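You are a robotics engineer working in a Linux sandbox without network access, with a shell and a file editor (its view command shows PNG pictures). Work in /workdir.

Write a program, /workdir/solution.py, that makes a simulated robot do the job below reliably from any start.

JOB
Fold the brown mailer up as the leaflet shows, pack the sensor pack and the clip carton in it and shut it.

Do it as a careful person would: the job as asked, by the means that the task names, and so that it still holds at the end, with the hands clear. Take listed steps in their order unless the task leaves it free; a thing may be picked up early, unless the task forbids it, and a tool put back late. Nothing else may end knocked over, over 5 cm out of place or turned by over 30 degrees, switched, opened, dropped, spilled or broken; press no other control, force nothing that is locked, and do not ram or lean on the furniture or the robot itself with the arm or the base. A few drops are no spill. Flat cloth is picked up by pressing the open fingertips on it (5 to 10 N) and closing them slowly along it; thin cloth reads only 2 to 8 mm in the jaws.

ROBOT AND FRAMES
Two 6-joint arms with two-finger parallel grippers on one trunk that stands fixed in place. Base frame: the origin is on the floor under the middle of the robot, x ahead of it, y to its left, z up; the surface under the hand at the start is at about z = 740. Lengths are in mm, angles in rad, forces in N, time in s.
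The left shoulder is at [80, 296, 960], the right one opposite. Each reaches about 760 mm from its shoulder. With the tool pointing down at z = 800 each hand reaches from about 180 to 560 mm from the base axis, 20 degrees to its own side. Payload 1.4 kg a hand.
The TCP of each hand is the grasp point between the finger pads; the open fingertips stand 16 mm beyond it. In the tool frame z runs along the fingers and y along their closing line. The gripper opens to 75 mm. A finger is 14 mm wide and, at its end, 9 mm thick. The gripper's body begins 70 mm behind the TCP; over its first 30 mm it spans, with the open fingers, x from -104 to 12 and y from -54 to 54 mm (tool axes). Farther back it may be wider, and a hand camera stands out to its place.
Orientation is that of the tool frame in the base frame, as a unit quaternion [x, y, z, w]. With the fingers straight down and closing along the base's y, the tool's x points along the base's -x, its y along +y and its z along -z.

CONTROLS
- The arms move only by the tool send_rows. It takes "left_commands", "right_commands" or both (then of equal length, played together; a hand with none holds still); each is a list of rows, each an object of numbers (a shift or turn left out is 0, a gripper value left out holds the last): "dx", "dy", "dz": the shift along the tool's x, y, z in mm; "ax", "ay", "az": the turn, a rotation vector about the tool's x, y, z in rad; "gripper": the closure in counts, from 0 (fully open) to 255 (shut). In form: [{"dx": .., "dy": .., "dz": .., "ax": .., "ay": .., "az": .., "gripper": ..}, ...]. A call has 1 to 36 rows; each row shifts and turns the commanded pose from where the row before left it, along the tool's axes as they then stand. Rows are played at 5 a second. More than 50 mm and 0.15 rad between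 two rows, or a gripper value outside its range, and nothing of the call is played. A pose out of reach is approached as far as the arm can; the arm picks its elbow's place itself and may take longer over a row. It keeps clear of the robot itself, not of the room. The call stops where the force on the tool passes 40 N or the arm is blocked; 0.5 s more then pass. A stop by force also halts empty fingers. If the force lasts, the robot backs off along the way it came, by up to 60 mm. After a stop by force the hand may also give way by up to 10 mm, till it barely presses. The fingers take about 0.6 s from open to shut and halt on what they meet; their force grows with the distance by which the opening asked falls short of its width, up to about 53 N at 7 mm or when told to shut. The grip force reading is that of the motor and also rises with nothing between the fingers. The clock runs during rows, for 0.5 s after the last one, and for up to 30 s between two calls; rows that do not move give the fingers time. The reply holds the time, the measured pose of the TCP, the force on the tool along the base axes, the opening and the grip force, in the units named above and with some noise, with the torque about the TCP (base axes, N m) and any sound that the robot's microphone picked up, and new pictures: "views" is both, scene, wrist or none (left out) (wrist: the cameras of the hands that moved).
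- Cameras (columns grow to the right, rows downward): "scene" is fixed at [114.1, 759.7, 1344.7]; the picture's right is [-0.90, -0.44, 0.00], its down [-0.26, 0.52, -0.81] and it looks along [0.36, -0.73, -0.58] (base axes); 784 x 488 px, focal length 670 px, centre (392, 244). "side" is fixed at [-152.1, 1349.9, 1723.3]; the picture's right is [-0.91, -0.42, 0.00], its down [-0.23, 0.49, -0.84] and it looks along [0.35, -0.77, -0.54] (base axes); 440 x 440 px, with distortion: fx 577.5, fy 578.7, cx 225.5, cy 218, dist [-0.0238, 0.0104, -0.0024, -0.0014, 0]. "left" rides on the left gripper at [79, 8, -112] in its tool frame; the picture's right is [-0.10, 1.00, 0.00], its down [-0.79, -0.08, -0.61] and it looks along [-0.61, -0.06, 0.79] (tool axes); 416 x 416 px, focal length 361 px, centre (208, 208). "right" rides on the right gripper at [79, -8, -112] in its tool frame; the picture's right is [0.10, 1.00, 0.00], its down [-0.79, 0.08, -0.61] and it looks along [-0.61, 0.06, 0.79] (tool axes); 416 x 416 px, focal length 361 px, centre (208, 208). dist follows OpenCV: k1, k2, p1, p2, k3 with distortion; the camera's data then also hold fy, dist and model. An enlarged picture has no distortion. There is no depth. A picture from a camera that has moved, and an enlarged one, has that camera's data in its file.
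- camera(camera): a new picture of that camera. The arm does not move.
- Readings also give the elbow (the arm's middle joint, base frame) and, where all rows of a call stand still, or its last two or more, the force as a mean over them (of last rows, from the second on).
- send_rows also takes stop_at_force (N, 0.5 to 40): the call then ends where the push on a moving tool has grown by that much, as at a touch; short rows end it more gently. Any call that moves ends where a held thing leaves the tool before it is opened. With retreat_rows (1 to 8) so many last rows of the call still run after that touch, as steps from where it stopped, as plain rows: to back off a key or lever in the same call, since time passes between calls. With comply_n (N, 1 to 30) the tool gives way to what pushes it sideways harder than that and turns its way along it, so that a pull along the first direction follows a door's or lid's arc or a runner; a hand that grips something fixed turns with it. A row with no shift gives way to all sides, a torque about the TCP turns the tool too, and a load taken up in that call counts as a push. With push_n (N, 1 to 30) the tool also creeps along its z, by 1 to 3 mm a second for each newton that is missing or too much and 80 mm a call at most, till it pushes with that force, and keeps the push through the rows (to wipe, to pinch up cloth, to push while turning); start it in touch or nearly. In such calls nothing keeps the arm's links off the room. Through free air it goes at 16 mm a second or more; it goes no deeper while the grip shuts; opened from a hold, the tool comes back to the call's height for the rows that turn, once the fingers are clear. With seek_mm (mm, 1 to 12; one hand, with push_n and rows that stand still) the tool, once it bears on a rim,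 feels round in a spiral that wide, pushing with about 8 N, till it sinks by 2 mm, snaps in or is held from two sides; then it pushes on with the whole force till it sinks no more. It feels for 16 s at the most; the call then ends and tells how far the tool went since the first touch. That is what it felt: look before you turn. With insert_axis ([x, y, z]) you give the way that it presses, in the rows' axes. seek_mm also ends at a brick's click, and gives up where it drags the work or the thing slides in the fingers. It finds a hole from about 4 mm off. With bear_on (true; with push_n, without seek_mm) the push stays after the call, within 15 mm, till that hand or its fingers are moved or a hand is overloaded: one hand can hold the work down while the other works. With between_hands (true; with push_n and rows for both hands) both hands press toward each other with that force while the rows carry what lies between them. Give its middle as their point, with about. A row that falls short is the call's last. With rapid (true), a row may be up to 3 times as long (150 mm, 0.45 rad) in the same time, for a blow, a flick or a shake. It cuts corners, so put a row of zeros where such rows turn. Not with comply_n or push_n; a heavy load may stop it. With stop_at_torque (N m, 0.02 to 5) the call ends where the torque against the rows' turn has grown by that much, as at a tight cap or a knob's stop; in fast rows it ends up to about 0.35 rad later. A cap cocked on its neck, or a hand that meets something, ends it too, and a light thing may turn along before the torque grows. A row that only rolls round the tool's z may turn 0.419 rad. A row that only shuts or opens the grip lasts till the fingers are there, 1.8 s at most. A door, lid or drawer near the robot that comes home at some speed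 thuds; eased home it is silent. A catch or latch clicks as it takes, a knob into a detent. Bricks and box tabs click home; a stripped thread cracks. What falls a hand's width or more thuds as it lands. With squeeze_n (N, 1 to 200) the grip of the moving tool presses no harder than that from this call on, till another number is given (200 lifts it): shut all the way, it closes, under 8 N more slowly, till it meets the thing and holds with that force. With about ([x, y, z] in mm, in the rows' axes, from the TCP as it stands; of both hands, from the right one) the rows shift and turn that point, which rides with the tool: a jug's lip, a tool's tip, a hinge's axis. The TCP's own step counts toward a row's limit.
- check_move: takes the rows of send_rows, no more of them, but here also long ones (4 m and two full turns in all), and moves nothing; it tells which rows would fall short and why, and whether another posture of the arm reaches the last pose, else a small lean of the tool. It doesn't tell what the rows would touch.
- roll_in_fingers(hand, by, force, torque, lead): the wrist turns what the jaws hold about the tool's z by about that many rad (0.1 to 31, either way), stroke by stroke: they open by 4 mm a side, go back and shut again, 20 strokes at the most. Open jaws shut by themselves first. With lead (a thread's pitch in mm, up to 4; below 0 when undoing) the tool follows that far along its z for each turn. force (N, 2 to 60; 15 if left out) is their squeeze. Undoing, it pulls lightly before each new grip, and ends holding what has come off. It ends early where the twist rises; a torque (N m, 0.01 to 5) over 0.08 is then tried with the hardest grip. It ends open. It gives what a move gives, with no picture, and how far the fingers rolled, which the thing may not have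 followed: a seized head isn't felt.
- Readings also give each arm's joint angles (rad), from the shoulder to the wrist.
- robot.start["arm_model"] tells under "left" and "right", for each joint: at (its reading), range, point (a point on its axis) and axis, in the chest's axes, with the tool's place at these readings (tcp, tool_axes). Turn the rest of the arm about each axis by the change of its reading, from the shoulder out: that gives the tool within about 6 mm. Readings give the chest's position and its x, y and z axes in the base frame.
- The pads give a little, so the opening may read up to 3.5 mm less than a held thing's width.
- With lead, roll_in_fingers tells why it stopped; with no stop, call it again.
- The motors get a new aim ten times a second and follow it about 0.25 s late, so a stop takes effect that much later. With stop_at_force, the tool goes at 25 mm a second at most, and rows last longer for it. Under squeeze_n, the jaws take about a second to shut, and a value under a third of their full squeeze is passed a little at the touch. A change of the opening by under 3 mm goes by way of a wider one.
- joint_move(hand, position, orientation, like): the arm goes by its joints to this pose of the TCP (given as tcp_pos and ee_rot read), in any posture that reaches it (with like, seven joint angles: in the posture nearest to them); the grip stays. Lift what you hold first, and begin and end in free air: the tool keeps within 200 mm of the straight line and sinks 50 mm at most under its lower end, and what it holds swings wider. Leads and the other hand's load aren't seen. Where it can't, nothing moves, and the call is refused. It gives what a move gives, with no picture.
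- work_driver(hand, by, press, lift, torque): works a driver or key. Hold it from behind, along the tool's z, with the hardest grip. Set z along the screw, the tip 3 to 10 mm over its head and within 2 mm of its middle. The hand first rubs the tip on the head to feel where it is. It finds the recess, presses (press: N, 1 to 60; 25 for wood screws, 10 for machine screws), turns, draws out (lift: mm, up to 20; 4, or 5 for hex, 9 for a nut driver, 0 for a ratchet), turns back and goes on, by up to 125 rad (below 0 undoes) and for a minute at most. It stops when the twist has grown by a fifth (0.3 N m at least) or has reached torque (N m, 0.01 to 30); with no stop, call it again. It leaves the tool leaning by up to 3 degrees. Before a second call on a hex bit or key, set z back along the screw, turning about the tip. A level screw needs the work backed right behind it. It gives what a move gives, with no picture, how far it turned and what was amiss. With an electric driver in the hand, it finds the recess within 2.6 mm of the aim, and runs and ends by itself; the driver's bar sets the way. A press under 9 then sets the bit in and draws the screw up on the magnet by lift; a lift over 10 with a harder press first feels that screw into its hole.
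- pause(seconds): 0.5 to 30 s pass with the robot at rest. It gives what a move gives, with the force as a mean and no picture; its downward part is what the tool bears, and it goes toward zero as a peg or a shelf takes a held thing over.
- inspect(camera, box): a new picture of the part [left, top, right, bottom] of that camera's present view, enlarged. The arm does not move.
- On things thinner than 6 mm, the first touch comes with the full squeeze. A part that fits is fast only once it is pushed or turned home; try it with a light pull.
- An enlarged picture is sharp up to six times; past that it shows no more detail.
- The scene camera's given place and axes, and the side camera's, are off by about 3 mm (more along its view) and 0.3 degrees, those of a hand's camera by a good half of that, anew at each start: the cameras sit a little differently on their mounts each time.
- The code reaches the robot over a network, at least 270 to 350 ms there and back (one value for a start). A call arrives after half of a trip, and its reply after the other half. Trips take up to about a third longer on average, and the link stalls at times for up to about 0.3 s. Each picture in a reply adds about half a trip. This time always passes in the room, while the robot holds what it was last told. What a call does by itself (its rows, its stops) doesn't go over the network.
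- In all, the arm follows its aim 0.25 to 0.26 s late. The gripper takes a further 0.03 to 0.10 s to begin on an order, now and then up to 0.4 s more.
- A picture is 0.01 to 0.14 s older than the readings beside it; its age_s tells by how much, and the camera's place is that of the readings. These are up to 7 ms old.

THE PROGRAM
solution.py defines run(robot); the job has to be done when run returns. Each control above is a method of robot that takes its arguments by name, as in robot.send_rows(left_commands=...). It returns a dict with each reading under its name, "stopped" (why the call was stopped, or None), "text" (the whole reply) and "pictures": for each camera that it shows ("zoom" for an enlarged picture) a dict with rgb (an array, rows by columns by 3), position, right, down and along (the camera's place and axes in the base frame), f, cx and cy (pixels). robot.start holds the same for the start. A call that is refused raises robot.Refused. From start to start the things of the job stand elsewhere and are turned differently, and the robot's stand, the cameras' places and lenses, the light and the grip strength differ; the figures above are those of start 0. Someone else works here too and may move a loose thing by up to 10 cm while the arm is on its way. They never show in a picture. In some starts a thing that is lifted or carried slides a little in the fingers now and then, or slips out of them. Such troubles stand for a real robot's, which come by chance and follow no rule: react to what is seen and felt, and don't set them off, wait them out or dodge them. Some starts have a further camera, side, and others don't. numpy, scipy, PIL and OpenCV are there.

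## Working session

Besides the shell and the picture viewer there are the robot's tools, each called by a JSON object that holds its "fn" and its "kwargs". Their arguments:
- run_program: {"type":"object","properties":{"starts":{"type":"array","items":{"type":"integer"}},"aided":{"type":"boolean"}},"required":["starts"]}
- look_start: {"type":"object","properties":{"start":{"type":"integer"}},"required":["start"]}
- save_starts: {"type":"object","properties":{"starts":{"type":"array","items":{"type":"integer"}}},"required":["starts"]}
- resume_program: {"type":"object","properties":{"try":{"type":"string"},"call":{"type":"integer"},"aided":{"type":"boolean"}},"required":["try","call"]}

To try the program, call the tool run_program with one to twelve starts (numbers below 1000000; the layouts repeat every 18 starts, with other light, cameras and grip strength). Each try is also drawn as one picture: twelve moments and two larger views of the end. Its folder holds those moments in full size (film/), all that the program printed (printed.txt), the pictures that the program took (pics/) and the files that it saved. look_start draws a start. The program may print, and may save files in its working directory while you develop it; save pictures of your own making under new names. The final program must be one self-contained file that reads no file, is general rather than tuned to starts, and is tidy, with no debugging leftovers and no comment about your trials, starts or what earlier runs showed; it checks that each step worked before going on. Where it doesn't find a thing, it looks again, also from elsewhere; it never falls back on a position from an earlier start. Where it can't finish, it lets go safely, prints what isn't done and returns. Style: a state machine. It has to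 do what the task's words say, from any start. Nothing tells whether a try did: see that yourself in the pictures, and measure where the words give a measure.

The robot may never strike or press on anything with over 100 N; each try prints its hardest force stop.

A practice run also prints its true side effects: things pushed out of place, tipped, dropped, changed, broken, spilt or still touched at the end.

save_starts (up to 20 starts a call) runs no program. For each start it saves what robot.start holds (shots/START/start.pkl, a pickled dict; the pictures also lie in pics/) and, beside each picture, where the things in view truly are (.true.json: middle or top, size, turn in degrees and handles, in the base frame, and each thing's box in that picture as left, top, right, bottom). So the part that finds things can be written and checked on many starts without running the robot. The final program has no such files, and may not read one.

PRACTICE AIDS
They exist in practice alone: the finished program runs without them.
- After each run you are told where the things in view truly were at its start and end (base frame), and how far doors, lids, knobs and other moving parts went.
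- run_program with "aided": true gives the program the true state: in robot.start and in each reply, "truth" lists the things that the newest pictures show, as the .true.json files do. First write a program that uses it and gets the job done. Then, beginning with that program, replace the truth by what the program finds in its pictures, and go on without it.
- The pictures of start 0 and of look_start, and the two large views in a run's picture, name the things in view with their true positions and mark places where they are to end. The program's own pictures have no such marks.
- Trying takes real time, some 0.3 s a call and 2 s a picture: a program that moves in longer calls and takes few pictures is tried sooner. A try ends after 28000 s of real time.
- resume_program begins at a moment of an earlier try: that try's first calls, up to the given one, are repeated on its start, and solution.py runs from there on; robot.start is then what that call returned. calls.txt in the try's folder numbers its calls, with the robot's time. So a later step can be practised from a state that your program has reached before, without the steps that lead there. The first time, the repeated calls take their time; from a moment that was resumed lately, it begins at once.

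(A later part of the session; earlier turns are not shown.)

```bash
                wall = Flap(box, 'front', along)
                points = [box.at(x, y, 2) for x in (-50, 0, 50) for y in ((-10, 0) if end < 90 else (0, 12))]
                hold, hold_room = self.holding_way(OTHER[hand], points, path(wall, wall.turn(*turn)), things)
                plans.append((min(room, hold_room), hand, wall, wall.turn(*turn), hold))
                say('plan %s %s %s %.0f %.0f' % (hand, along, turn, room, hold_room))
        return max(plans, key=lambda plan: plan[0], default=(-99,) * 5)

    def prying_plan(self):
        return self.front_plan((-8, -18), lambda wall, R: [wall.edge(R, 0, 12), wall.edge(R, 52), wall.edge(R, 52, 30).shifted(40 * UP)], 52)

    def raising_plan(self):
        return self.front_plan((35, 18, 0), lambda wall, R: [wall.face(R, 20, 42).shifted(15 * wall.out)] + wall.arc(R, 20, 118, 42)[::3], 118)

    def pry_front(self):
        room, hand, wall, R, hold = self.prying_plan()
        if min(room, self.raising_plan()[0]) < 12:
            return self.drag_blank()
        self.touch_down(OTHER[hand], hold, 11)
        self.pry(hand, wall, R, 52)
        self.box = self.box.folded(front=20)

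    def raise_front(self):
        """Folds the front wall so far that it stays up as a handle."""
        room, hand, wall, R, hold = self.raising_plan()
        if room < 0:
            return self.drag_blank()
        hands, start = self.hands, wall.face(R, wall.rest, 42, 0)
        self.touch_down(OTHER[hand], hold, 10)
        self.travel(hand, start.shifted(18 * wall.out + 45 * UP))
        hands.move(10, **{hand: start.shifted(12 * wall.out)})
        hands.move(4, settle=1, **{hand: wall.arc(R, wall.rest, 118, 42)})
        say('118', hand)
        hands.move(8, **{hand: wall.arc(R, 118, 55, 44, 0)})
        hands.move(15, **{hand: hands.goal[hand].shifted(15 * wall.out + 60 * UP)})
        self.box = self.box.folded(front=58)
        self.rise(OTHER[hand])

    def drag_blank(self):
        """Pushes the flat blank by an edge, so that its front wall comes where the hands have room."""
        box, things, options = self.box, self.obstacles(), []
        flat, middle = box.points(), box.points().mean(0)
        for name in ('innerR', 'innerL', 'wingR', 'wingL', 'tuck'):
            for point, normal in zip(*rim(PANELS[name][3], 20)):
                p, d = box.at(*point[:2]), -box.way(*normal)
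                if cdist([p - 22 * d], flat).min() < 19:
                    continue
                spin = np.cross(p - middle, d)[2] / 130 ** 2
                shift = 90 / (1 + (130 * spin) ** 2)
                after = box.moved(middle + shift * d + rot_z(shift * spin) @ (box.centre - middle), box.yaw + np.degrees(shift * spin))
                edge = after.at(0, -111)
                cost = np.hypot(edge[0] - 400, max(0, abs(edge[1]) - 250)) + 5 * max(0, after.points()[:, 0].max() + 10 - self.depth)
                options += [(hand, Way(p, R, at=support(R, d)), d, after, cost)
                            for hand in SIDE for R in (tool(heading(d), tilt, roll) for tilt in (-8, 5) for roll in (90, -90))]

        def score(option):
            hand, way, d, _, cost = option
            room = self.least_room(hand, [way.shifted(-14 * d), way.shifted(90 * d)], 0, things)
            return 10 * min(room - 25, 0) - 200 * max(0, d @ compliance(hand, way) @ UP) - cost

        (hand, way, d, after, _), _ = best(options, score)
        self.touch_down(hand, way.shifted(-14 * d), 3, 50)
        self.hands.move(4, settle=1, **{hand: [way.shifted(s * d, 2.5 * d - 3 * UP) for s in (0, 90)]})
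        say('dragged', hand)
        self.hands.move(6, **{hand: way.shifted(80 * d + 6 * UP)})
        self.rise(hand)
        self.box = after

    def pinch_front(self, hand, x, roll, skew):
        """Takes hold of the raised front wall and sets it upright."""
        hands, box = self.hands, self.box

        def grasp(lean):
            way = wall_grasp(box, x, roll, skew, 0, lean)
            return way.shifted(box.way(0, 1) * (box.local(box.on('front', x, -93))[1] - box.local(way.tcp())[1]))

        lean = np.clip(box.angle['front'] - 90, -25, 10)
        share, _ = best((1, 0.5, 0), lambda u: min(self.least_room(hand, [grasp(u * lean), grasp(u * lean).backed(55)], 55), 12) + u)
        way = grasp(share * lean)
        hands.grip(**{hand: 55})
        self.travel(hand, way.backed(55))
        hands.move(10, settle=1, **{hand: way})
        hands.grip(30, **{hand: 0})
        hands.move(8, **{hand: wall_grasp(box, x, roll, skew)})
        say('pinched', hand)

    def carry(self, goal):
        """Takes the mailer by its front wall toward the goal, as far as a wrist allows, keeping it off the leaflet."""
        box, places = self.box, []
        for u in np.linspace(0, 1, 11):
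            place = box.moved(box.centre + u * (goal.centre - box.centre), box.yaw + u * wrap(goal.yaw - box.yaw))
            x, _, z = place.points().T
            over = (x - (z - TABLE_Z) / 2).max() + 12 - self.depth if 0 < u < 1 else 0
            places.append(place.moved(place.centre - [max(over, 0), 0, 0], place.yaw))
        lid = self.obstacles()
        lid = lid[box.local(lid)[:, 1] > 40]

        def reach(plan):
            hand, *grasp = plan
            rooms = [self.least_room(hand, [w, w.backed(55)], 40) for w in (wall_grasp(place, *grasp) for place in places)]
            rooms = np.minimum.accumulate(rooms + [-99]).clip(max=self.room(hand, wall_grasp(box, *grasp), 55, lid))
            count = (rooms > 15).sum()
            return count + np.clip(rooms[count - 1], 0, 50) / 60 + (30 - abs(grasp[2])) / 500

        (hand, *grasp), count = best(product(SIDE, (-40, 40), (0, 180), (-15, 0, 15, 30)), reach)
        say('carry %s %s %.1f' % (hand, grasp, count))
        if count < 2:
            return self.drag_blank()
        ways = [wall_grasp(place, *grasp) for place in places[:int(count)]]
        self.pinch_front(hand, *grasp)
        self.hands.move(12, settle=2, **{hand: [w.shifted(3 * UP) for w in ways] + ways[-1:]})
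        self.box = places[int(count) - 1].folded(front=max(box.angle['front'], 65))
        self.let_go(hand)

    # ---- the front and back walls, with the lid lying to one side

    def folding_place(self):
        s = -1 if abs(self.box.yaw) < 90 else 1
        return Placed((np.clip(self.depth - 215, 378, 392), 135 * s), 90 + 90 * s)

    def hands_at_walls(self):
        """The hands on the side of the front wall and of the lid, and the roll that points their fingers ahead."""
        return ('right', 'left', 0) if abs(self.box.yaw) < 90 else ('left', 'right', 180)

    def fold_back_wall(self):
        """Holds the back wall down and swings the base up against it."""
        hands, box, (hand, holder, roll) = self.hands, self.box, self.hands_at_walls()

        def arc(start, end, load=1.0):
            ways = []
            for a in np.linspace(start, end, int(abs(end - start) / 10) + 2):
                ray, normal = (box.way(0, -np.cos(np.radians(t)), np.sin(np.radians(t))) for t in (a, a + 90))
                push = 0.022 * a * normal - np.interp(a, (30, 85, 110, 150), (0, 7.5, 7.5, 3.5)) * ray
                ways.append(wall_grasp(box, 0, roll, 35, a, 25 * max(0, a - 85) / 63).shifted(0, load * push))
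            return ways

        upright = np.array([box.at(x, 53.5 + z / 8, z) for x in range(-200, 201, 10) for z in range(5, 110, 10)])
        hold, _ = self.holding_way(holder, [box.at(x, 85, 2) for x in (-40, 0, 40)], arc(0, 95)[::2], upright)
        self.pinch_front(hand, 0, roll, 35)
        self.touch_down(holder, hold, 10)
        hands.move(8, settle=1, **{hand: arc(0, 95)})
        say(95, hand)
        self.rise(holder, 15)
        hands.move(20, **{holder: hands.goal[holder].shifted(box.way(0, 120, 30))})
        self.rest(holder)
        hands.move(6, settle=1, **{hand: arc(95, 148)})
        say(148, hand)
        hands.wait(3)
        hands.move(8, settle=1, **{hand: arc(148, 70, 0.5)})
        hands.move(8, settle=1, **{hand: arc(70, 0, 0) + [wall_grasp(box, 0, roll, 35, 0, 25).shifted(0, -2 * UP)]})
        hands.move(8, settle=1, **{hand: wall_grasp(box, 0, roll, 35, 0, -15)})
        self.box = box.folded(back=72, front=42)
        self.let_go(hand)

    def lean_lid_back(self):
        """Creases the lid backward, out of the hands' way, and with it pushes the back wall far past the upright."""
        hands, box, (holder, hand, roll) = self.hands, self.box, self.hands_at_walls()

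        def grasp(back, lid, *moments):
            shape = box.folded(back=back, lid=lid)
            turn, crease = rot(np.radians(-min(42, 90 - back - lid)) * box.way(1, 0)), shape.on('lid', 0, 216.2)
            push = linkage_push(crease, [shape.on('back', 0, y) for y in (53.5, 111.4)], moments, box.way(1, 0))
            return Way(crease + 14 * turn @ UP, turn @ tool(box.yaw + roll, 35), push)

        def through(*marks):
            return [grasp(*m) for a, b in zip(marks, marks[1:]) for m in np.linspace(a, b, 4)[1:]]

        back, lid = box.angle['back'], box.angle['lid']
        start = grasp(back, lid, 0, 0)
        fold = through((back, lid, 0, 0), (back - 8, min(lid, 0) - 10, -30, -25), (back + 12, -45, 20, -55),
                       (115, -72, 100, -80), (140, -80, 150, -85), (158, -84, 260, -90))
        hold, _ = self.holding_way(holder, [box.at(x, -32, 2) for x in (-50, 0, 50)], fold[::2], self.obstacles(box.folded(back=158, lid=-84)))
        self.touch_down(holder, hold, 10)
        hands.grip(**{hand: 55})
        self.travel(hand, start.backed(70))
        hands.move(12, settle=1, **{hand: start})
        hands.grip(30, **{hand: 0})
        say('tuck', hand)
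        hands.move(5, settle=1, **{hand: fold})
        say('down', hand)
        hands.wait(8)
        hands.move(8, settle=1, **{hand: through((158, -84, 100, -50), (120, -70, 50, -40), (86, -44, 0, 0))})
        self.box = box.folded(back=85, lid=-44)
        self.let_go(hand)
        self.rise(holder)

    def fold_front_wall(self):
        """Folds the front wall so far past the upright that it springs back to it."""
        hands, box, (hand, holder, _) = self.hands, self.box, self.hands_at_walls()
        wall = Flap(box, 'front', -35 * SIDE[hand])
        R, _ = best((wall.turn(45, roll) for roll in (90, -90)), lambda R: self.least_room(hand, wall.arc(R, 45, 150, 44)))
        points = [box.at(x * SIDE[hand], y, 2) for x in (60, 40) for y in (0, 10)]
        hold, _ = self.holding_way(holder, points, wall.arc(R, 45, 120, 44)[::2], self.obstacles(box.folded(front=120)))
        self.touch_down(holder, hold, 9)
        start = wall.face(R, wall.rest, 44, 0)
        self.travel(hand, start.shifted(40 * wall.out + 30 * UP))
        hands.move(12, **{hand: start.shifted(10 * wall.out)})
        hands.move(5, settle=1, **{hand: wall.arc(R, wall.rest, 125, 44, 1, 0.3)})
        self.rise(holder, 100)
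        self.rest(holder)
        hands.move(4, settle=1, **{hand: [wall.face(R, a, r, 1, 0.6) for a, r in ((135, 42), (150, 38))]})
        hands.move(4, settle=1, **{hand: hands.goal[hand].shifted(0, -7 * UP)})
        say('front', hand)
        hands.wait(8)
        hands.move(6, **{hand: wall.arc(R, 150, 80, 44, 0)})
        hands.move(12, **{hand: hands.goal[hand].shifted(30 * wall.out + 50 * UP)})
        self.box = box.folded(front=86)

    # ---- the ears and the side walls, with the lid away from the robot

    def fold_ears(self, side):
        """Folds the ears of one side so far round that they spring back to the side's crease.

        The other hand presses on the base with open fingers, which also keep the walls from leaning in."""
        hands, box, hand, s = self.hands, self.box, HAND_AT[side], SIGN[side]
        R = tool(box.yaw + 90 + 90 * s, 46)

        def contact(ear, angle, radius, off=0.0):
            normal = ear.ray(angle + 90)
            push = (not off) * 0.7 * ear.moment(angle) / radius * normal
            return Way(ear.hinge + radius * ear.ray(angle) - (1 + off) * normal, R, push, support(R, normal))

        hands.grip(**{OTHER[hand]: 69})
        self.touch_down(OTHER[hand], Way(box.at(-45 * s, 0, 2), tool(box.yaw + 90 - 90 * s, 25), at=(7, 0, 16)), 9)
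        for wall, along in (('back', -15), ('front', 15)):
            name = wall + '_ear' + side
            if box.angle[name] > 70:
                continue
            first, ear = (Flap(shape, name, along) for shape in (box, box.folded(**{wall: 85})))
            start = contact(first, first.rest, 44, 12)
            self.travel(hand, start.shifted(box.way(35 * s, 0, 25)))
            hands.move(15, **{hand: [start.shifted(box.way(30 * s, 0, 0)), start]})
            sweep = [contact(ear, a, np.interp(a, (0, 80), (42, 31))) for a in np.linspace(ear.rest, 158, 13)]
            hands.move(6, settle=1, **{hand: sweep})
            say('ear', hand)
            hands.move(8, **{hand: [contact(ear, a, 31, 0.1) for a in (140, 120, 100, 80)] + [contact(ear, 70, 31, 8)]})
            hands.move(20, **{hand: hands.goal[hand].shifted(box.way(45 * s, 0, 45))})
            self.box = self.box.folded(**{name: 86})
        self.rise(OTHER[hand], 90)

    def square_walls(self, side):
        """Presses one side's ears down onto the base, which stands the front and back walls upright."""
        hands, box, hand, s = self.hands, self.box, HAND_AT[side], SIGN[side]

        def press(wall, angle, force):
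            d = 1 if wall == 'back' else -1
            top = box.folded(**{wall: angle}).on(wall + '_ear' + side, s * 121, d * 100.5)
            return Way(top, tool(box.yaw + 90), -force * UP, (-7 * d, 0, 16))

        for wall in ('back', 'front'):
            if box.angle[wall] < 85:
                ways = [press(wall, a, f) for a, f in zip(np.linspace(box.angle[wall], 92, 4), (0, 1.5, 2.5, 4))]
                self.travel(hand, ways[0].shifted(30 * UP))
                hands.move(5, settle=2, **{hand: ways})
                say(wall, hand)
                hands.move(5, **{hand: [press(wall, 88, 0), press(wall, 82, 0).shifted(12 * UP)]})
                hands.move(15, **{hand: hands.goal[hand].shifted(30 * UP)})
                self.box = self.box.folded(**{wall: 85})

    def hold_base(self, side, work):
        holder = OTHER[HAND_AT[side]]
        points = [self.box.at(SIGN[side] * x, 0, 2) for x in (-10, -30)]
        self.touch_down(holder, self.holding_way(holder, points, work, self.obstacles())[0], 11)

    def pry_side(self, side):
        panel = Flap(self.box, 'inner' + side)
        R = panel.turn(-8, -90 * SIGN[side])
        self.hold_base(side, [panel.edge(R, 0, 12), panel.edge(R, 62)])
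        self.pry(HAND_AT[side], panel, R, 62)
        self.box = self.box.folded(**{'top' + side: 14, 'inner' + side: 6})

    def roll_side(self, side):
        """Pushes the side panel up and over the ears, and closes the fingers on the double wall."""
        hands, box, hand, s = self.hands, self.box, HAND_AT[side], SIGN[side]
        astride = Way(box.at(78 * s, -8, 22), tool(box.yaw + 90, 12), opening=20)
        if box.angle['top' + side] + box.angle['inner' + side] > 150:
            hands.grip(**{hand: 44})
            self.travel(hand, astride.backed(60))
        else:
            ways = rolling_ways(box, side)
            self.hold_base(side, ways[:-3:2])
            self.travel(hand, ways[0].shifted(box.way(30 * s, 0, 10)))
            hands.move(10, **{hand: ways[0].shifted(box.way(10 * s, 0, 0))})
            hands.move(5, settle=1, **{hand: ways[:-3]})
            say('up', hand)
            self.rise(OTHER[hand], 90)
            self.rest(OTHER[hand])
            hands.move(4, settle=1, **{hand: ways[-3:]})
            say('over', hand)
        self.box = box.folded(**dict.fromkeys(SIDE_WALL[side], 90))
        hands.move(4, settle=1, **{hand: astride})
        self.seat_tabs(side)
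        self.rise(hand, 80)

    def seat_tabs(self, side):
        """Squeezes the double wall till its tabs stand over the slots, then drags the inner wall down till they click."""
        hands, hand = self.hands, HAND_AT[side]
        R = hands.goal[hand].R
        for squeeze, push in ((8, 15), (11, 20), (5, 12)):
            heard = hands.clicks
            hands.grip(45, **{hand: 0})
            grasp = Way(hands.point(hand), R)
            say('squeezed', hand)
            hands.grip(squeeze, **{hand: 0})
            try:
                hands.move(4, settle=2, **{hand: grasp.shifted(-3 * UP, -push * UP)})
            except Snag as snag:
                print('pushing the tabs home:', snag)
            hands.move(8, **{hand: Way(hands.point(hand), R)})
            hands.grip(**{hand: 20})
            hands.move(6, **{hand: grasp})
            self.tabs[side] += hands.clicks - heard
            if self.tabs[side] >= 2:
                return

    # ---- the items

    def move_item(self, name, goal):
        """Takes an item across its width and lays it down at the goal."""
        hands, width = self.hands, ITEM_SIZE[name][1]

        def grasp(place, flip, tilt):
            R = tool(place.yaw + flip, tilt)
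            return Way(place.at(0, 0, 3), R, at=(sole(R)[0], 0, 16))

        def score(option):
            hand, flip, end_flip, tilt = option
            take, leave = grasp(place, flip, tilt), grasp(goal, end_flip, tilt)
            rooms = (self.least_room(hand, [take, take.shifted(90 * UP)], 75, things),
                     self.least_room(hand, [leave, leave.shifted(100 * UP)], 60, things))
            return min(*rooms, 25) - abs(tilt) / 10

        place = self.find(name)
        del self.items[name]
        things = self.obstacles()
        self.items[name] = place
        (hand, flip, end_flip, tilt), room = best(product(SIDE, (0, 180), (0, 180), (0, 15, 30, -15, -28)), score)
        say('pick %s %s %.0f' % (hand, tilt, room))
        self.rest(OTHER[hand])
        hands.grip(**{hand: 75})
        for _ in range(3):
            take = grasp(place, flip, tilt)
            self.travel(hand, take.shifted(75 * UP + 30 * take.R[:, 0] * [1, 1, 0]))
            seen = self.eyes.spot_item(name, self.eyes.hand_views(hand), self.box, self.items, place)
            if not seen:
                raise Snag('the %s is no longer where it was' % name)
            flip += 180 * (abs(wrap(seen.yaw - place.yaw)) > 90)
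            still, place = seen.near(place, 20, 15, 180), seen
            self.items[name] = place
            if still:
                break
        take, leave = grasp(place, flip, tilt), grasp(goal, end_flip, tilt)
        hands.move(14, settle=1, **{hand: [take.shifted(45 * UP), take]})
        hands.grip(15, **{hand: 0})
        say('held', hand)
        if abs(hands.gap(hand) - width) > 7:
            raise Snag('the fingers missed the %s' % name)
        del self.items[name]
        try:
            hands.move(20, **{hand: take.shifted(90 * UP)})
            self.travel(hand, leave.shifted(90 * UP))
            if abs(hands.gap(hand) - width) > 7:
                raise Snag('the %s slipped out' % name)
            self.items[name] = goal
            hands.move(12, settle=1, **{hand: [leave.shifted(15 * UP), leave]})
        except Snag:
            if hands.gap(hand) > width - 7 and name not in self.items:
                self.travel(hand, take.shifted(60 * UP))
                hands.move(12, **{hand: take})
            raise
        hands.grip(**{hand: hands.gap(hand) + 12})
        self.rise(hand, 100)
        self.find(name)

    def park(self, name):
        """Lays an item aside, clear of the blank and of the hands' work."""
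        s, things = np.sign(self.items[name].centre[1]), [item_points(*item) for item in self.items.items() if item[0] != name]
        things = np.vstack(things + [self.box.points()])
        spots = [Placed((x, s * y), 0) for x in (370, 410, 450, 490) for y in (410, 435, 460)]
        self.move_item(name, best(spots, lambda p: min(cdist(item_points(name, p), things).min(), 90) - np.hypot(*(p.centre[:2] - (410, 410 * s))) / 4)[0])

    def packed_place(self, name):
        return Placed(self.box.at(0, 4), self.box.yaw, TABLE_Z + (2 if name == 'sensor pack' else 19))

    def pack(self, name):
        self.move_item(name, self.packed_place(name))

    # ---- the lid

    def fold_wings(self):
        """Both hands fold the wings in at once, so that their pushes cancel, and bring the lid upright."""
        hands, box = self.hands, self.box
        rest = box.angle['lid']

        def contact(side, lid, wing, slide):
            shape, R = box.folded(lid=lid, **{'wing' + side: wing}), leaning(box, 45 * SIGN[side], 22)
            normal, down = shape.normal('wing' + side), unit(box.way(0, -0.3, -1))
            steep = normal @ R[:, 2] > 0
            point = shape.on('wing' + side, SIGN[side] * (108 if steep else 127), 186, 0)
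            lever = np.cross(box.way(1, 0), point - shape.on('lid', 0, 111.4))
            push = (0.6 * wing + 5) / (31 if steep else 50) * normal * (wing > 0)
            push = push + np.clip((min(lid - rest, 55) - push @ lever) / max(down @ lever, 20), 0, 1.2) * down
            return Way(point - box.way(0, slide), R, push, support(R, normal) - (0, 0, 0 if steep else 16))

        marks = ((rest, 0, 0), (rest + 10, 15, 0), (rest + 20, 32, 0), (-16, 50, 1), (-12, 70, 3), (-6, 88, 6), (0, 100, 8),
                 (14, 102, 10), (28, 104, 10), (45, 106, 10))
        ways = {hand: [contact(side, max(lid, rest), max(wing, box.angle['wing' + side]), slide) for lid, wing, slide in marks]
                for side, hand in HAND_AT.items()}
        for side, hand in HAND_AT.items():
            self.travel(hand, ways[hand][0].shifted(box.way(40 * SIGN[side], 0, 0)))
            hands.move(10, **{hand: ways[hand][0].shifted(box.way(8 * SIGN[side], 0, -4))})
        hands.move(6, settle=1, **ways)
        say('wings', 'left')
        hands.move(8, **{hand: [contact(side, *m) for m in ((20, 100, 12), (0, 90, 14))] for side, hand in HAND_AT.items()})
        hands.move(8, **{hand: hands.goal[hand].shifted(box.way(45 * SIGN[side], 0, 15)) for side, hand in HAND_AT.items()})
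        self.box = box.moved(box.at(0, -18), box.yaw).folded(lid=-5, wingR=58, wingL=58)

    def fold_tuck(self):
        """Pinches the tuck flap of the upright lid and turns it over."""
        hands, box = self.hands, self.box

        def grasp(lid, fold, load=1.0):
            shape = box.folded(lid=lid, tuck=fold)
            push = load * shape.frames()['lid'][0] @ (0, -3 * (fold > 20), -fold / 110)
            turn = rot(np.radians(box.angle['back'] - 90 + lid + fold) * box.way(1, 0))
            return Way(shape.on('tuck', 20, 233), turn @ leaning(box, 45, 0, 90), push)

        lid, fold = box.angle['lid'], box.angle['tuck']
        start = grasp(lid, fold, 0)
        hands.grip(right=50)
        self.travel('right', start.shifted(box.way(45, 0, 28)))
        hands.move(10, settle=1, right=start)
        hands.grip(30, right=0)
        hands.move(8, settle=1, right=[grasp(np.interp(a, (fold, 85), (lid, -18)), a) for a in np.linspace(fold, 124, 10)[1:]])
        say('over', 'right')
        hands.move(8, settle=1, right=[grasp(-10, 90, 0), grasp(0, 66, 0)])
        self.box = box.folded(lid=0, tuck=60)
        self.let_go('right')

    def lower_lid(self):
        """Each hand straddles a corner of the lid, keeps the wing in with one finger and brings the lid down with the other.

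        Once the wings are between the side walls, one hand presses the lid down till its crease gives."""
        hands, box = self.hands, self.box

        def corner(side, lid, wing, slide, opening=42):
            s, shape = SIGN[side], box.folded(lid=lid, **{'wing' + side: wing})
            R, normal = leaning(box, 45 * s, 0, -s * np.interp(lid, (3, 60), (45, 22))), shape.normal('wing' + side)
            push = 0.045 * max(0, wing - box.angle['wing' + side]) * normal + 0.015 * (lid - box.angle['lid']) * unit(shape.normal('lid') - UP)
            at = 7 * np.tanh(8 * normal @ R[:, 0]), -s * (21 + (opening - 42) / 8), 16
            return Way(shape.on('wing' + side, s * 107, 180, 0) - box.way(0, slide), R, push, at, opening)

        def top(lid, force):
            return on_face(box.folded(lid=lid), 'lid', -28, 182, leaning(box, -45, -8), force).shifted(box.way(0, -8), force * box.folded(lid=lid).normal('lid'))

        def release(hand):
            hands.grip(**{hand: 60})
            hands.move(10, **{hand: hands.goal[hand].backed(55)})
            hands.grip(**{hand: 0})

        rest = box.angle['lid']
        first = {hand: corner(side, rest, box.angle['wing' + side], 0, 62) for side, hand in HAND_AT.items()}
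        hands.grip(left=62, right=62)
        for hand, way in first.items():
            self.travel(hand, way.backed(60))
        hands.move(10, settle=1, **first)
        marks = [(max(lid, rest), *more) for lid, *more in ((rest, 80, 0), (5, 100, 2), (20, 107, 6), (40, 110, 8), (60, 108, 8))]
        hands.move(5, settle=1, **{hand: [corner(side, *m) for m in marks] for side, hand in HAND_AT.items()})
        say('lowered', 'left')
        self.box = box.folded(lid=60, wingR=88, wingL=88)
        release('left')
        hands.move(12, left=top(58, 0).shifted(box.way(0, 12, 22)))
        hands.move(5, settle=1, left=top(58, 1.2))
        release('right')
        self.rest('right')
        hands.move(4, settle=2, left=[top(72, 2), top(86, 2.5)])
        say('pressed', 'left')
        hands.wait(10)
        self.rise('left', 90)

    def tuck_in(self):
        """One hand stands behind the box while the other pushes the tuck flap in behind the front wall."""
        hands, box = self.hands, self.box
        R, rest, lid = leaning(box, 25, 12, 90), box.angle['tuck'], box.angle['lid']

        def tuck(lid, fold, closing=0.0):
            shape = box.folded(lid=lid, tuck=fold)
            point, creases = shape.on('tuck', 0, 252, 0), [shape.on('lid', 0, y) for y in (111.4, 216.2)]
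            return Way(point, R, linkage_push(point, creases, (closing, 2 * (fold - rest)), box.way(1, 0)), support(R, box.way(0, 1, -1)))

        stop = on_face(box, 'back', 0, 98, leaning(box, -38, -12, -90), 0).shifted(box.way(0, 2))
        self.travel('left', stop.shifted(box.way(-30, 15, 35)))
        hands.move(10, settle=1, left=[stop.shifted(box.way(0, 12)), stop])
        self.travel('right', tuck(lid, rest).backed(35))
        hands.move(8, settle=1, right=tuck(lid, rest))
        hands.move(4, settle=1, left=[stop.shifted(0, box.way(0, -push)) for push in (1, 2, 2.5)],
                   right=[tuck(lid - 2, max(rest, 72)), tuck(56, 90, -30), tuck(56, 106)])
        say('over', 'right')
        hands.move(4, settle=1, right=[tuck(66, 108, 60), tuck(73, 106, 80)])
        say('in', 'right')
        hands.move(6, left=stop.shifted(box.way(0, 10)), right=hands.goal['right'].shifted(box.way(0, -20, 10)))
        hands.move(15, left=stop.shifted(box.way(-40, 15, 45)), right=hands.goal['right'].shifted(box.way(20, -25, 70)))
        self.box = box.folded(lid=73, tuck=94)

    def press_lid(self):
        """Presses the lid down flush with the walls."""
        hands, box = self.hands, self.box

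        def top(lid, force):
            return on_face(box.folded(lid=lid), 'lid', 0, 200, leaning(box, 15, 15, 90), force)

        self.travel('right', top(box.angle['lid'], 0).shifted(25 * UP))
        flush = 180 - box.angle['back']
        hands.move(4, settle=2, right=[top(box.angle['lid'], 0), top(flush - 7, 3), top(flush, 4)])
        say('shut', 'right')
        hands.wait(10)
        self.rise('right')
        self.box = box.folded(lid=flush, tuck=84)


class Job(Folder):
    """The state machine: a state is a step and the panels that it moves, and what is seen after it decides the next."""

    TRIES = 6

    def __init__(self, robot):
        super().__init__(robot)
        self.tabs, self.visits, self.stage = dict.fromkeys(SIGN, 0), Counter(), 0
        walls, lid = ('front', 'back', 'lid'), ('lid', 'wingR', 'wingL', 'tuck')
        self.states = {
            'survey': (self.survey, None),
            'pry front wall': (self.pry_front, ('front',)),
            'raise front wall': (self.raise_front, ('front',)),
            'carry to fold': (lambda: self.carry(self.folding_place()), ('front',)),
            'fold back wall': (self.fold_back_wall, walls + ('tuck',)),
            'lean lid back': (self.lean_lid_back, walls + ('tuck',)),
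            'fold front wall': (self.fold_front_wall, walls),
            'carry to pack': (partial(self.carry, PACKING_PLACE), walls),
            'fold wings': (self.fold_wings, lid),
            'fold tuck': (self.fold_tuck, lid),
            'lower lid': (self.lower_lid, lid),
            'tuck in': (self.tuck_in, ('lid', 'tuck')),
            'press lid': (self.press_lid, ('lid', 'tuck')),
        }
        for side in SIGN:
            self.states.update({
                'fold ears ' + side: (partial(self.fold_ears, side), walls + EARS[side]),
                'square walls ' + side: (partial(self.square_walls, side), walls + EARS[side]),
                'pry side ' + side: (partial(self.pry_side, side), SIDE_WALL[side]),
                'roll side ' + side: (partial(self.roll_side, side), SIDE_WALL[side] + walls),
            })
        for name in ITEM_SIZE:
            self.states.update({'park ' + name: (partial(self.park, name), None), 'pack ' + name: (partial(self.pack, name), ('lid',))})
        self.stages = [('the table is not surveyed and cleared', self.next_to_clear),
                       ('the front and back walls are not up', self.next_for_walls),
                       ('the side walls are not locked', self.next_for_sides),
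                       ('the items are not packed', self.next_to_pack),
                       ('the lid is not shut', self.next_to_shut)]

    def next_to_clear(self):
        if not self.box or len(self.items) < len(ITEM_SIZE) and not self.visits['park sensor pack'] + self.visits['park clip carton']:
            return 'survey'
        for name in ITEM_SIZE:
            place = self.items.get(name)
            if not place or abs(place.centre[1]) < 385 or cdist(item_points(name, place), self.box.points()).min() < 30:
                return 'park ' + name

    def next_for_walls(self):
        angle = self.box.angle
        if angle['front'] < 9:
            return 'pry front wall'
        if angle['back'] < 50:
            if angle['front'] < 35:
                return 'raise front wall'
            return 'fold back wall' if self.box.near(self.folding_place(), 16, 7) else 'carry to fold'
        if angle['lid'] > -25:
            return 'lean lid back'
        if angle['front'] < 74 and not self.visits['carry to pack']:
            return 'fold front wall'
        if not self.box.near(PACKING_PLACE, 14, 5):
            return 'carry to pack'

    def next_for_sides(self):
        angle = self.box.angle
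        open_sides = [side for side in SIGN if self.tabs[side] < 2]
        for side in open_sides:
            if min(angle[ear] for ear in EARS[side]) < 70:
                return 'fold ears ' + side
        for side in open_sides:
            if min(angle['front'], angle['back']) < 81 and angle['outer' + side] < 30 and self.visits['square walls ' + side] < 2:
                return 'square walls ' + side
        for side in open_sides:
            return ('pry side ' if sum(angle[panel] for panel in SIDE_WALL[side]) < 9 else 'roll side ') + side

    def next_to_pack(self):
        for name in ITEM_SIZE:
            if name not in self.items or not self.items[name].near(self.packed_place(name), 9, 12, 180):
                return 'pack ' + name

    def next_to_shut(self):
        angle = self.box.angle
        if min(angle['wingR'], angle['wingL']) < 35 or angle['lid'] < -22:
            return 'fold wings'
        if angle['tuck'] < 40:
            return 'fold tuck'
        if angle['lid'] < 45:
            return 'lower lid'
        if angle['tuck'] < 74:
            return 'tuck in'
        if angle['lid'] + angle['back'] < 175:
            return 'press lid'

    def next_state(self):
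        while self.stage < len(self.stages):
            state = self.stages[self.stage][1]()
            if state:
                return state
            self.stage += 1

    def run(self):
        state = self.next_state()
        while state and self.visits[state] < self.TRIES:
            self.visits[state] += 1
            step, panels = self.states[state]
            mark(state)
            for action in [step] + ([] if panels is None else [partial(self.look, panels)]):
                try:
                    action()
                except Snag as snag:
                    print('%s: %s' % (state, snag))
                    self.back_off()
            state = self.next_state()
        self.back_off()
        for undone, _ in self.stages[self.stage:]:
            print('Not done:', undone)


def run(robot):
    Job(robot).run()
E
python3 - <<'E'
s=open('b_hands.py').read()
s=s.replace("self.robot, self.reply = robot, robot.start\n","self.robot, self.reply, self.clicks = robot, robot.start, 0\n")
s=s.replace("""                trouble = self.reply['stopped'] or""","""                self.clicks += self.reply['text'].count('click')
                trouble = self.reply['stopped'] or""")
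open('b_hands.py','w').write(s)
s=open('e_plan.py').read()
a=s.index('def rest_way'); b=s.index('def leaning')
open('e_plan.py','w').write(s[:a]+s[b:])
E
grep -h -i -m3 "click" /workdir/runs/050_start17/printed.txt; python3 - <<'E'
import pickle
L=pickle.load(open('/workdir/runs/050_start17/log.pkl','rb'))
print([e['text'] for e in L if 'click' in e.get('text','')][0][-400:]); print(L[-1]['truth'][0]); print([t for e in L for t in e.get('truth') or [] if 'now' in t][0])
E
```

```text
  >> heard: click, click
  >> heard: click, click
 force: [0.93, 0.89, 9.94]
right_moment: [-0.08, 0.19, -0.05]
right_finger_gap: 7.0
right_grip_force: 6.4
right_joint angles: [0.552, 0.763, 0.0, 1.665, 0.538, 1.663, 0.511]
right_elbow: [229.8, -192.5, 1153.3]
right joints allow a turn about the tool's z of: [1.571, -2.618]
chest position: [0.1, 0.1, 960.1]
chest axes: [[1.0, 0.0, 0.0], [0.0, 1.0, -0.0001], [0.0, 0.0001, 1.0]]
heard: click, click
{'name': 'brown mailer', 'centre': [422.0, -2.0, 741.0], 'size': [171.0, 107.0, 2.0], 'yaw': -91.0, 'tilt': 0, 'foot_top_z': [740.0, 742.0]}
{'name': 'brown mailer right inner wall', 'centre': [424.0, -177.0, 741.0], 'handles': [[424.0, -198.0, 741.0]], 'moves': 'turns', 'axis': [-1.0, 0.01, 0.0], 'pivot': [424.0, -148.0, 741.0], 'now': 0.0, 'shut_open': [90.0, 0.0]}
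```

```bash
cd /workdir && ls && ls src dev && wc -l src/*.py dev/*.py
```

```text
__pycache__
an1.py
an2.py
an3.py
an3b.py
an4.py
an5.py
an6.py
b.sh
dev
dev_bak_056
dry.py
fing.py
geo.py
inj.py
items.py
je.py
je2.py
lg.py
mk.sh
mont.py
o1.py
o2.py
o3.py
off.py
ortho.py
pics
rect.py
runs
setcal.py
shots
solution.py
src
st.py
start0
summ.py
t1.py
top.py
txt.py
v
dev:
aid.py
arms.py
cal.py
e1.py
e2.py
e3.py
e4.py
e5.py
e6.py
e7.py
eyes.py
fit0.py
kin.py
lab.py
model.py
skills.py
x1.py
x10.py
x11.py
x12.py
x13.py
x14.py
x2.py
x3.py
x4.py
x5.py
x6.py
x7.py
x8.py
x9.py

src:
a_arm.py
b_hands.py
c_model.py
e_plan.py
f_job.py
   159 src/a_arm.py
   166 src/b_hands.py
   129 src/c_model.py
   120 src/e_plan.py
   862 src/f_job.py
    63 dev/aid.py
   153 dev/arms.py
     1 dev/cal.py
    16 dev/e1.py
    18 dev/e2.py
    13 dev/e3.py
    18 dev/e4.py
    18 dev/e5.py
    31 dev/e6.py
    28 dev/e7.py
   187 dev/eyes.py
    29 dev/fit0.py
    94 dev/kin.py
    93 dev/lab.py
   126 dev/model.py
   577 dev/skills.py
    18 dev/x1.py
     6 dev/x10.py
    10 dev/x11.py
     8 dev/x12.py
     4 dev/x13.py
     4 dev/x14.py
     6 dev/x2.py
    25 dev/x3.py
    21 dev/x4.py
    17 dev/x5.py
     8 dev/x6.py
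    16 dev/x7.py
     5 dev/x8.py
     5 dev/x9.py
  3054 total
```

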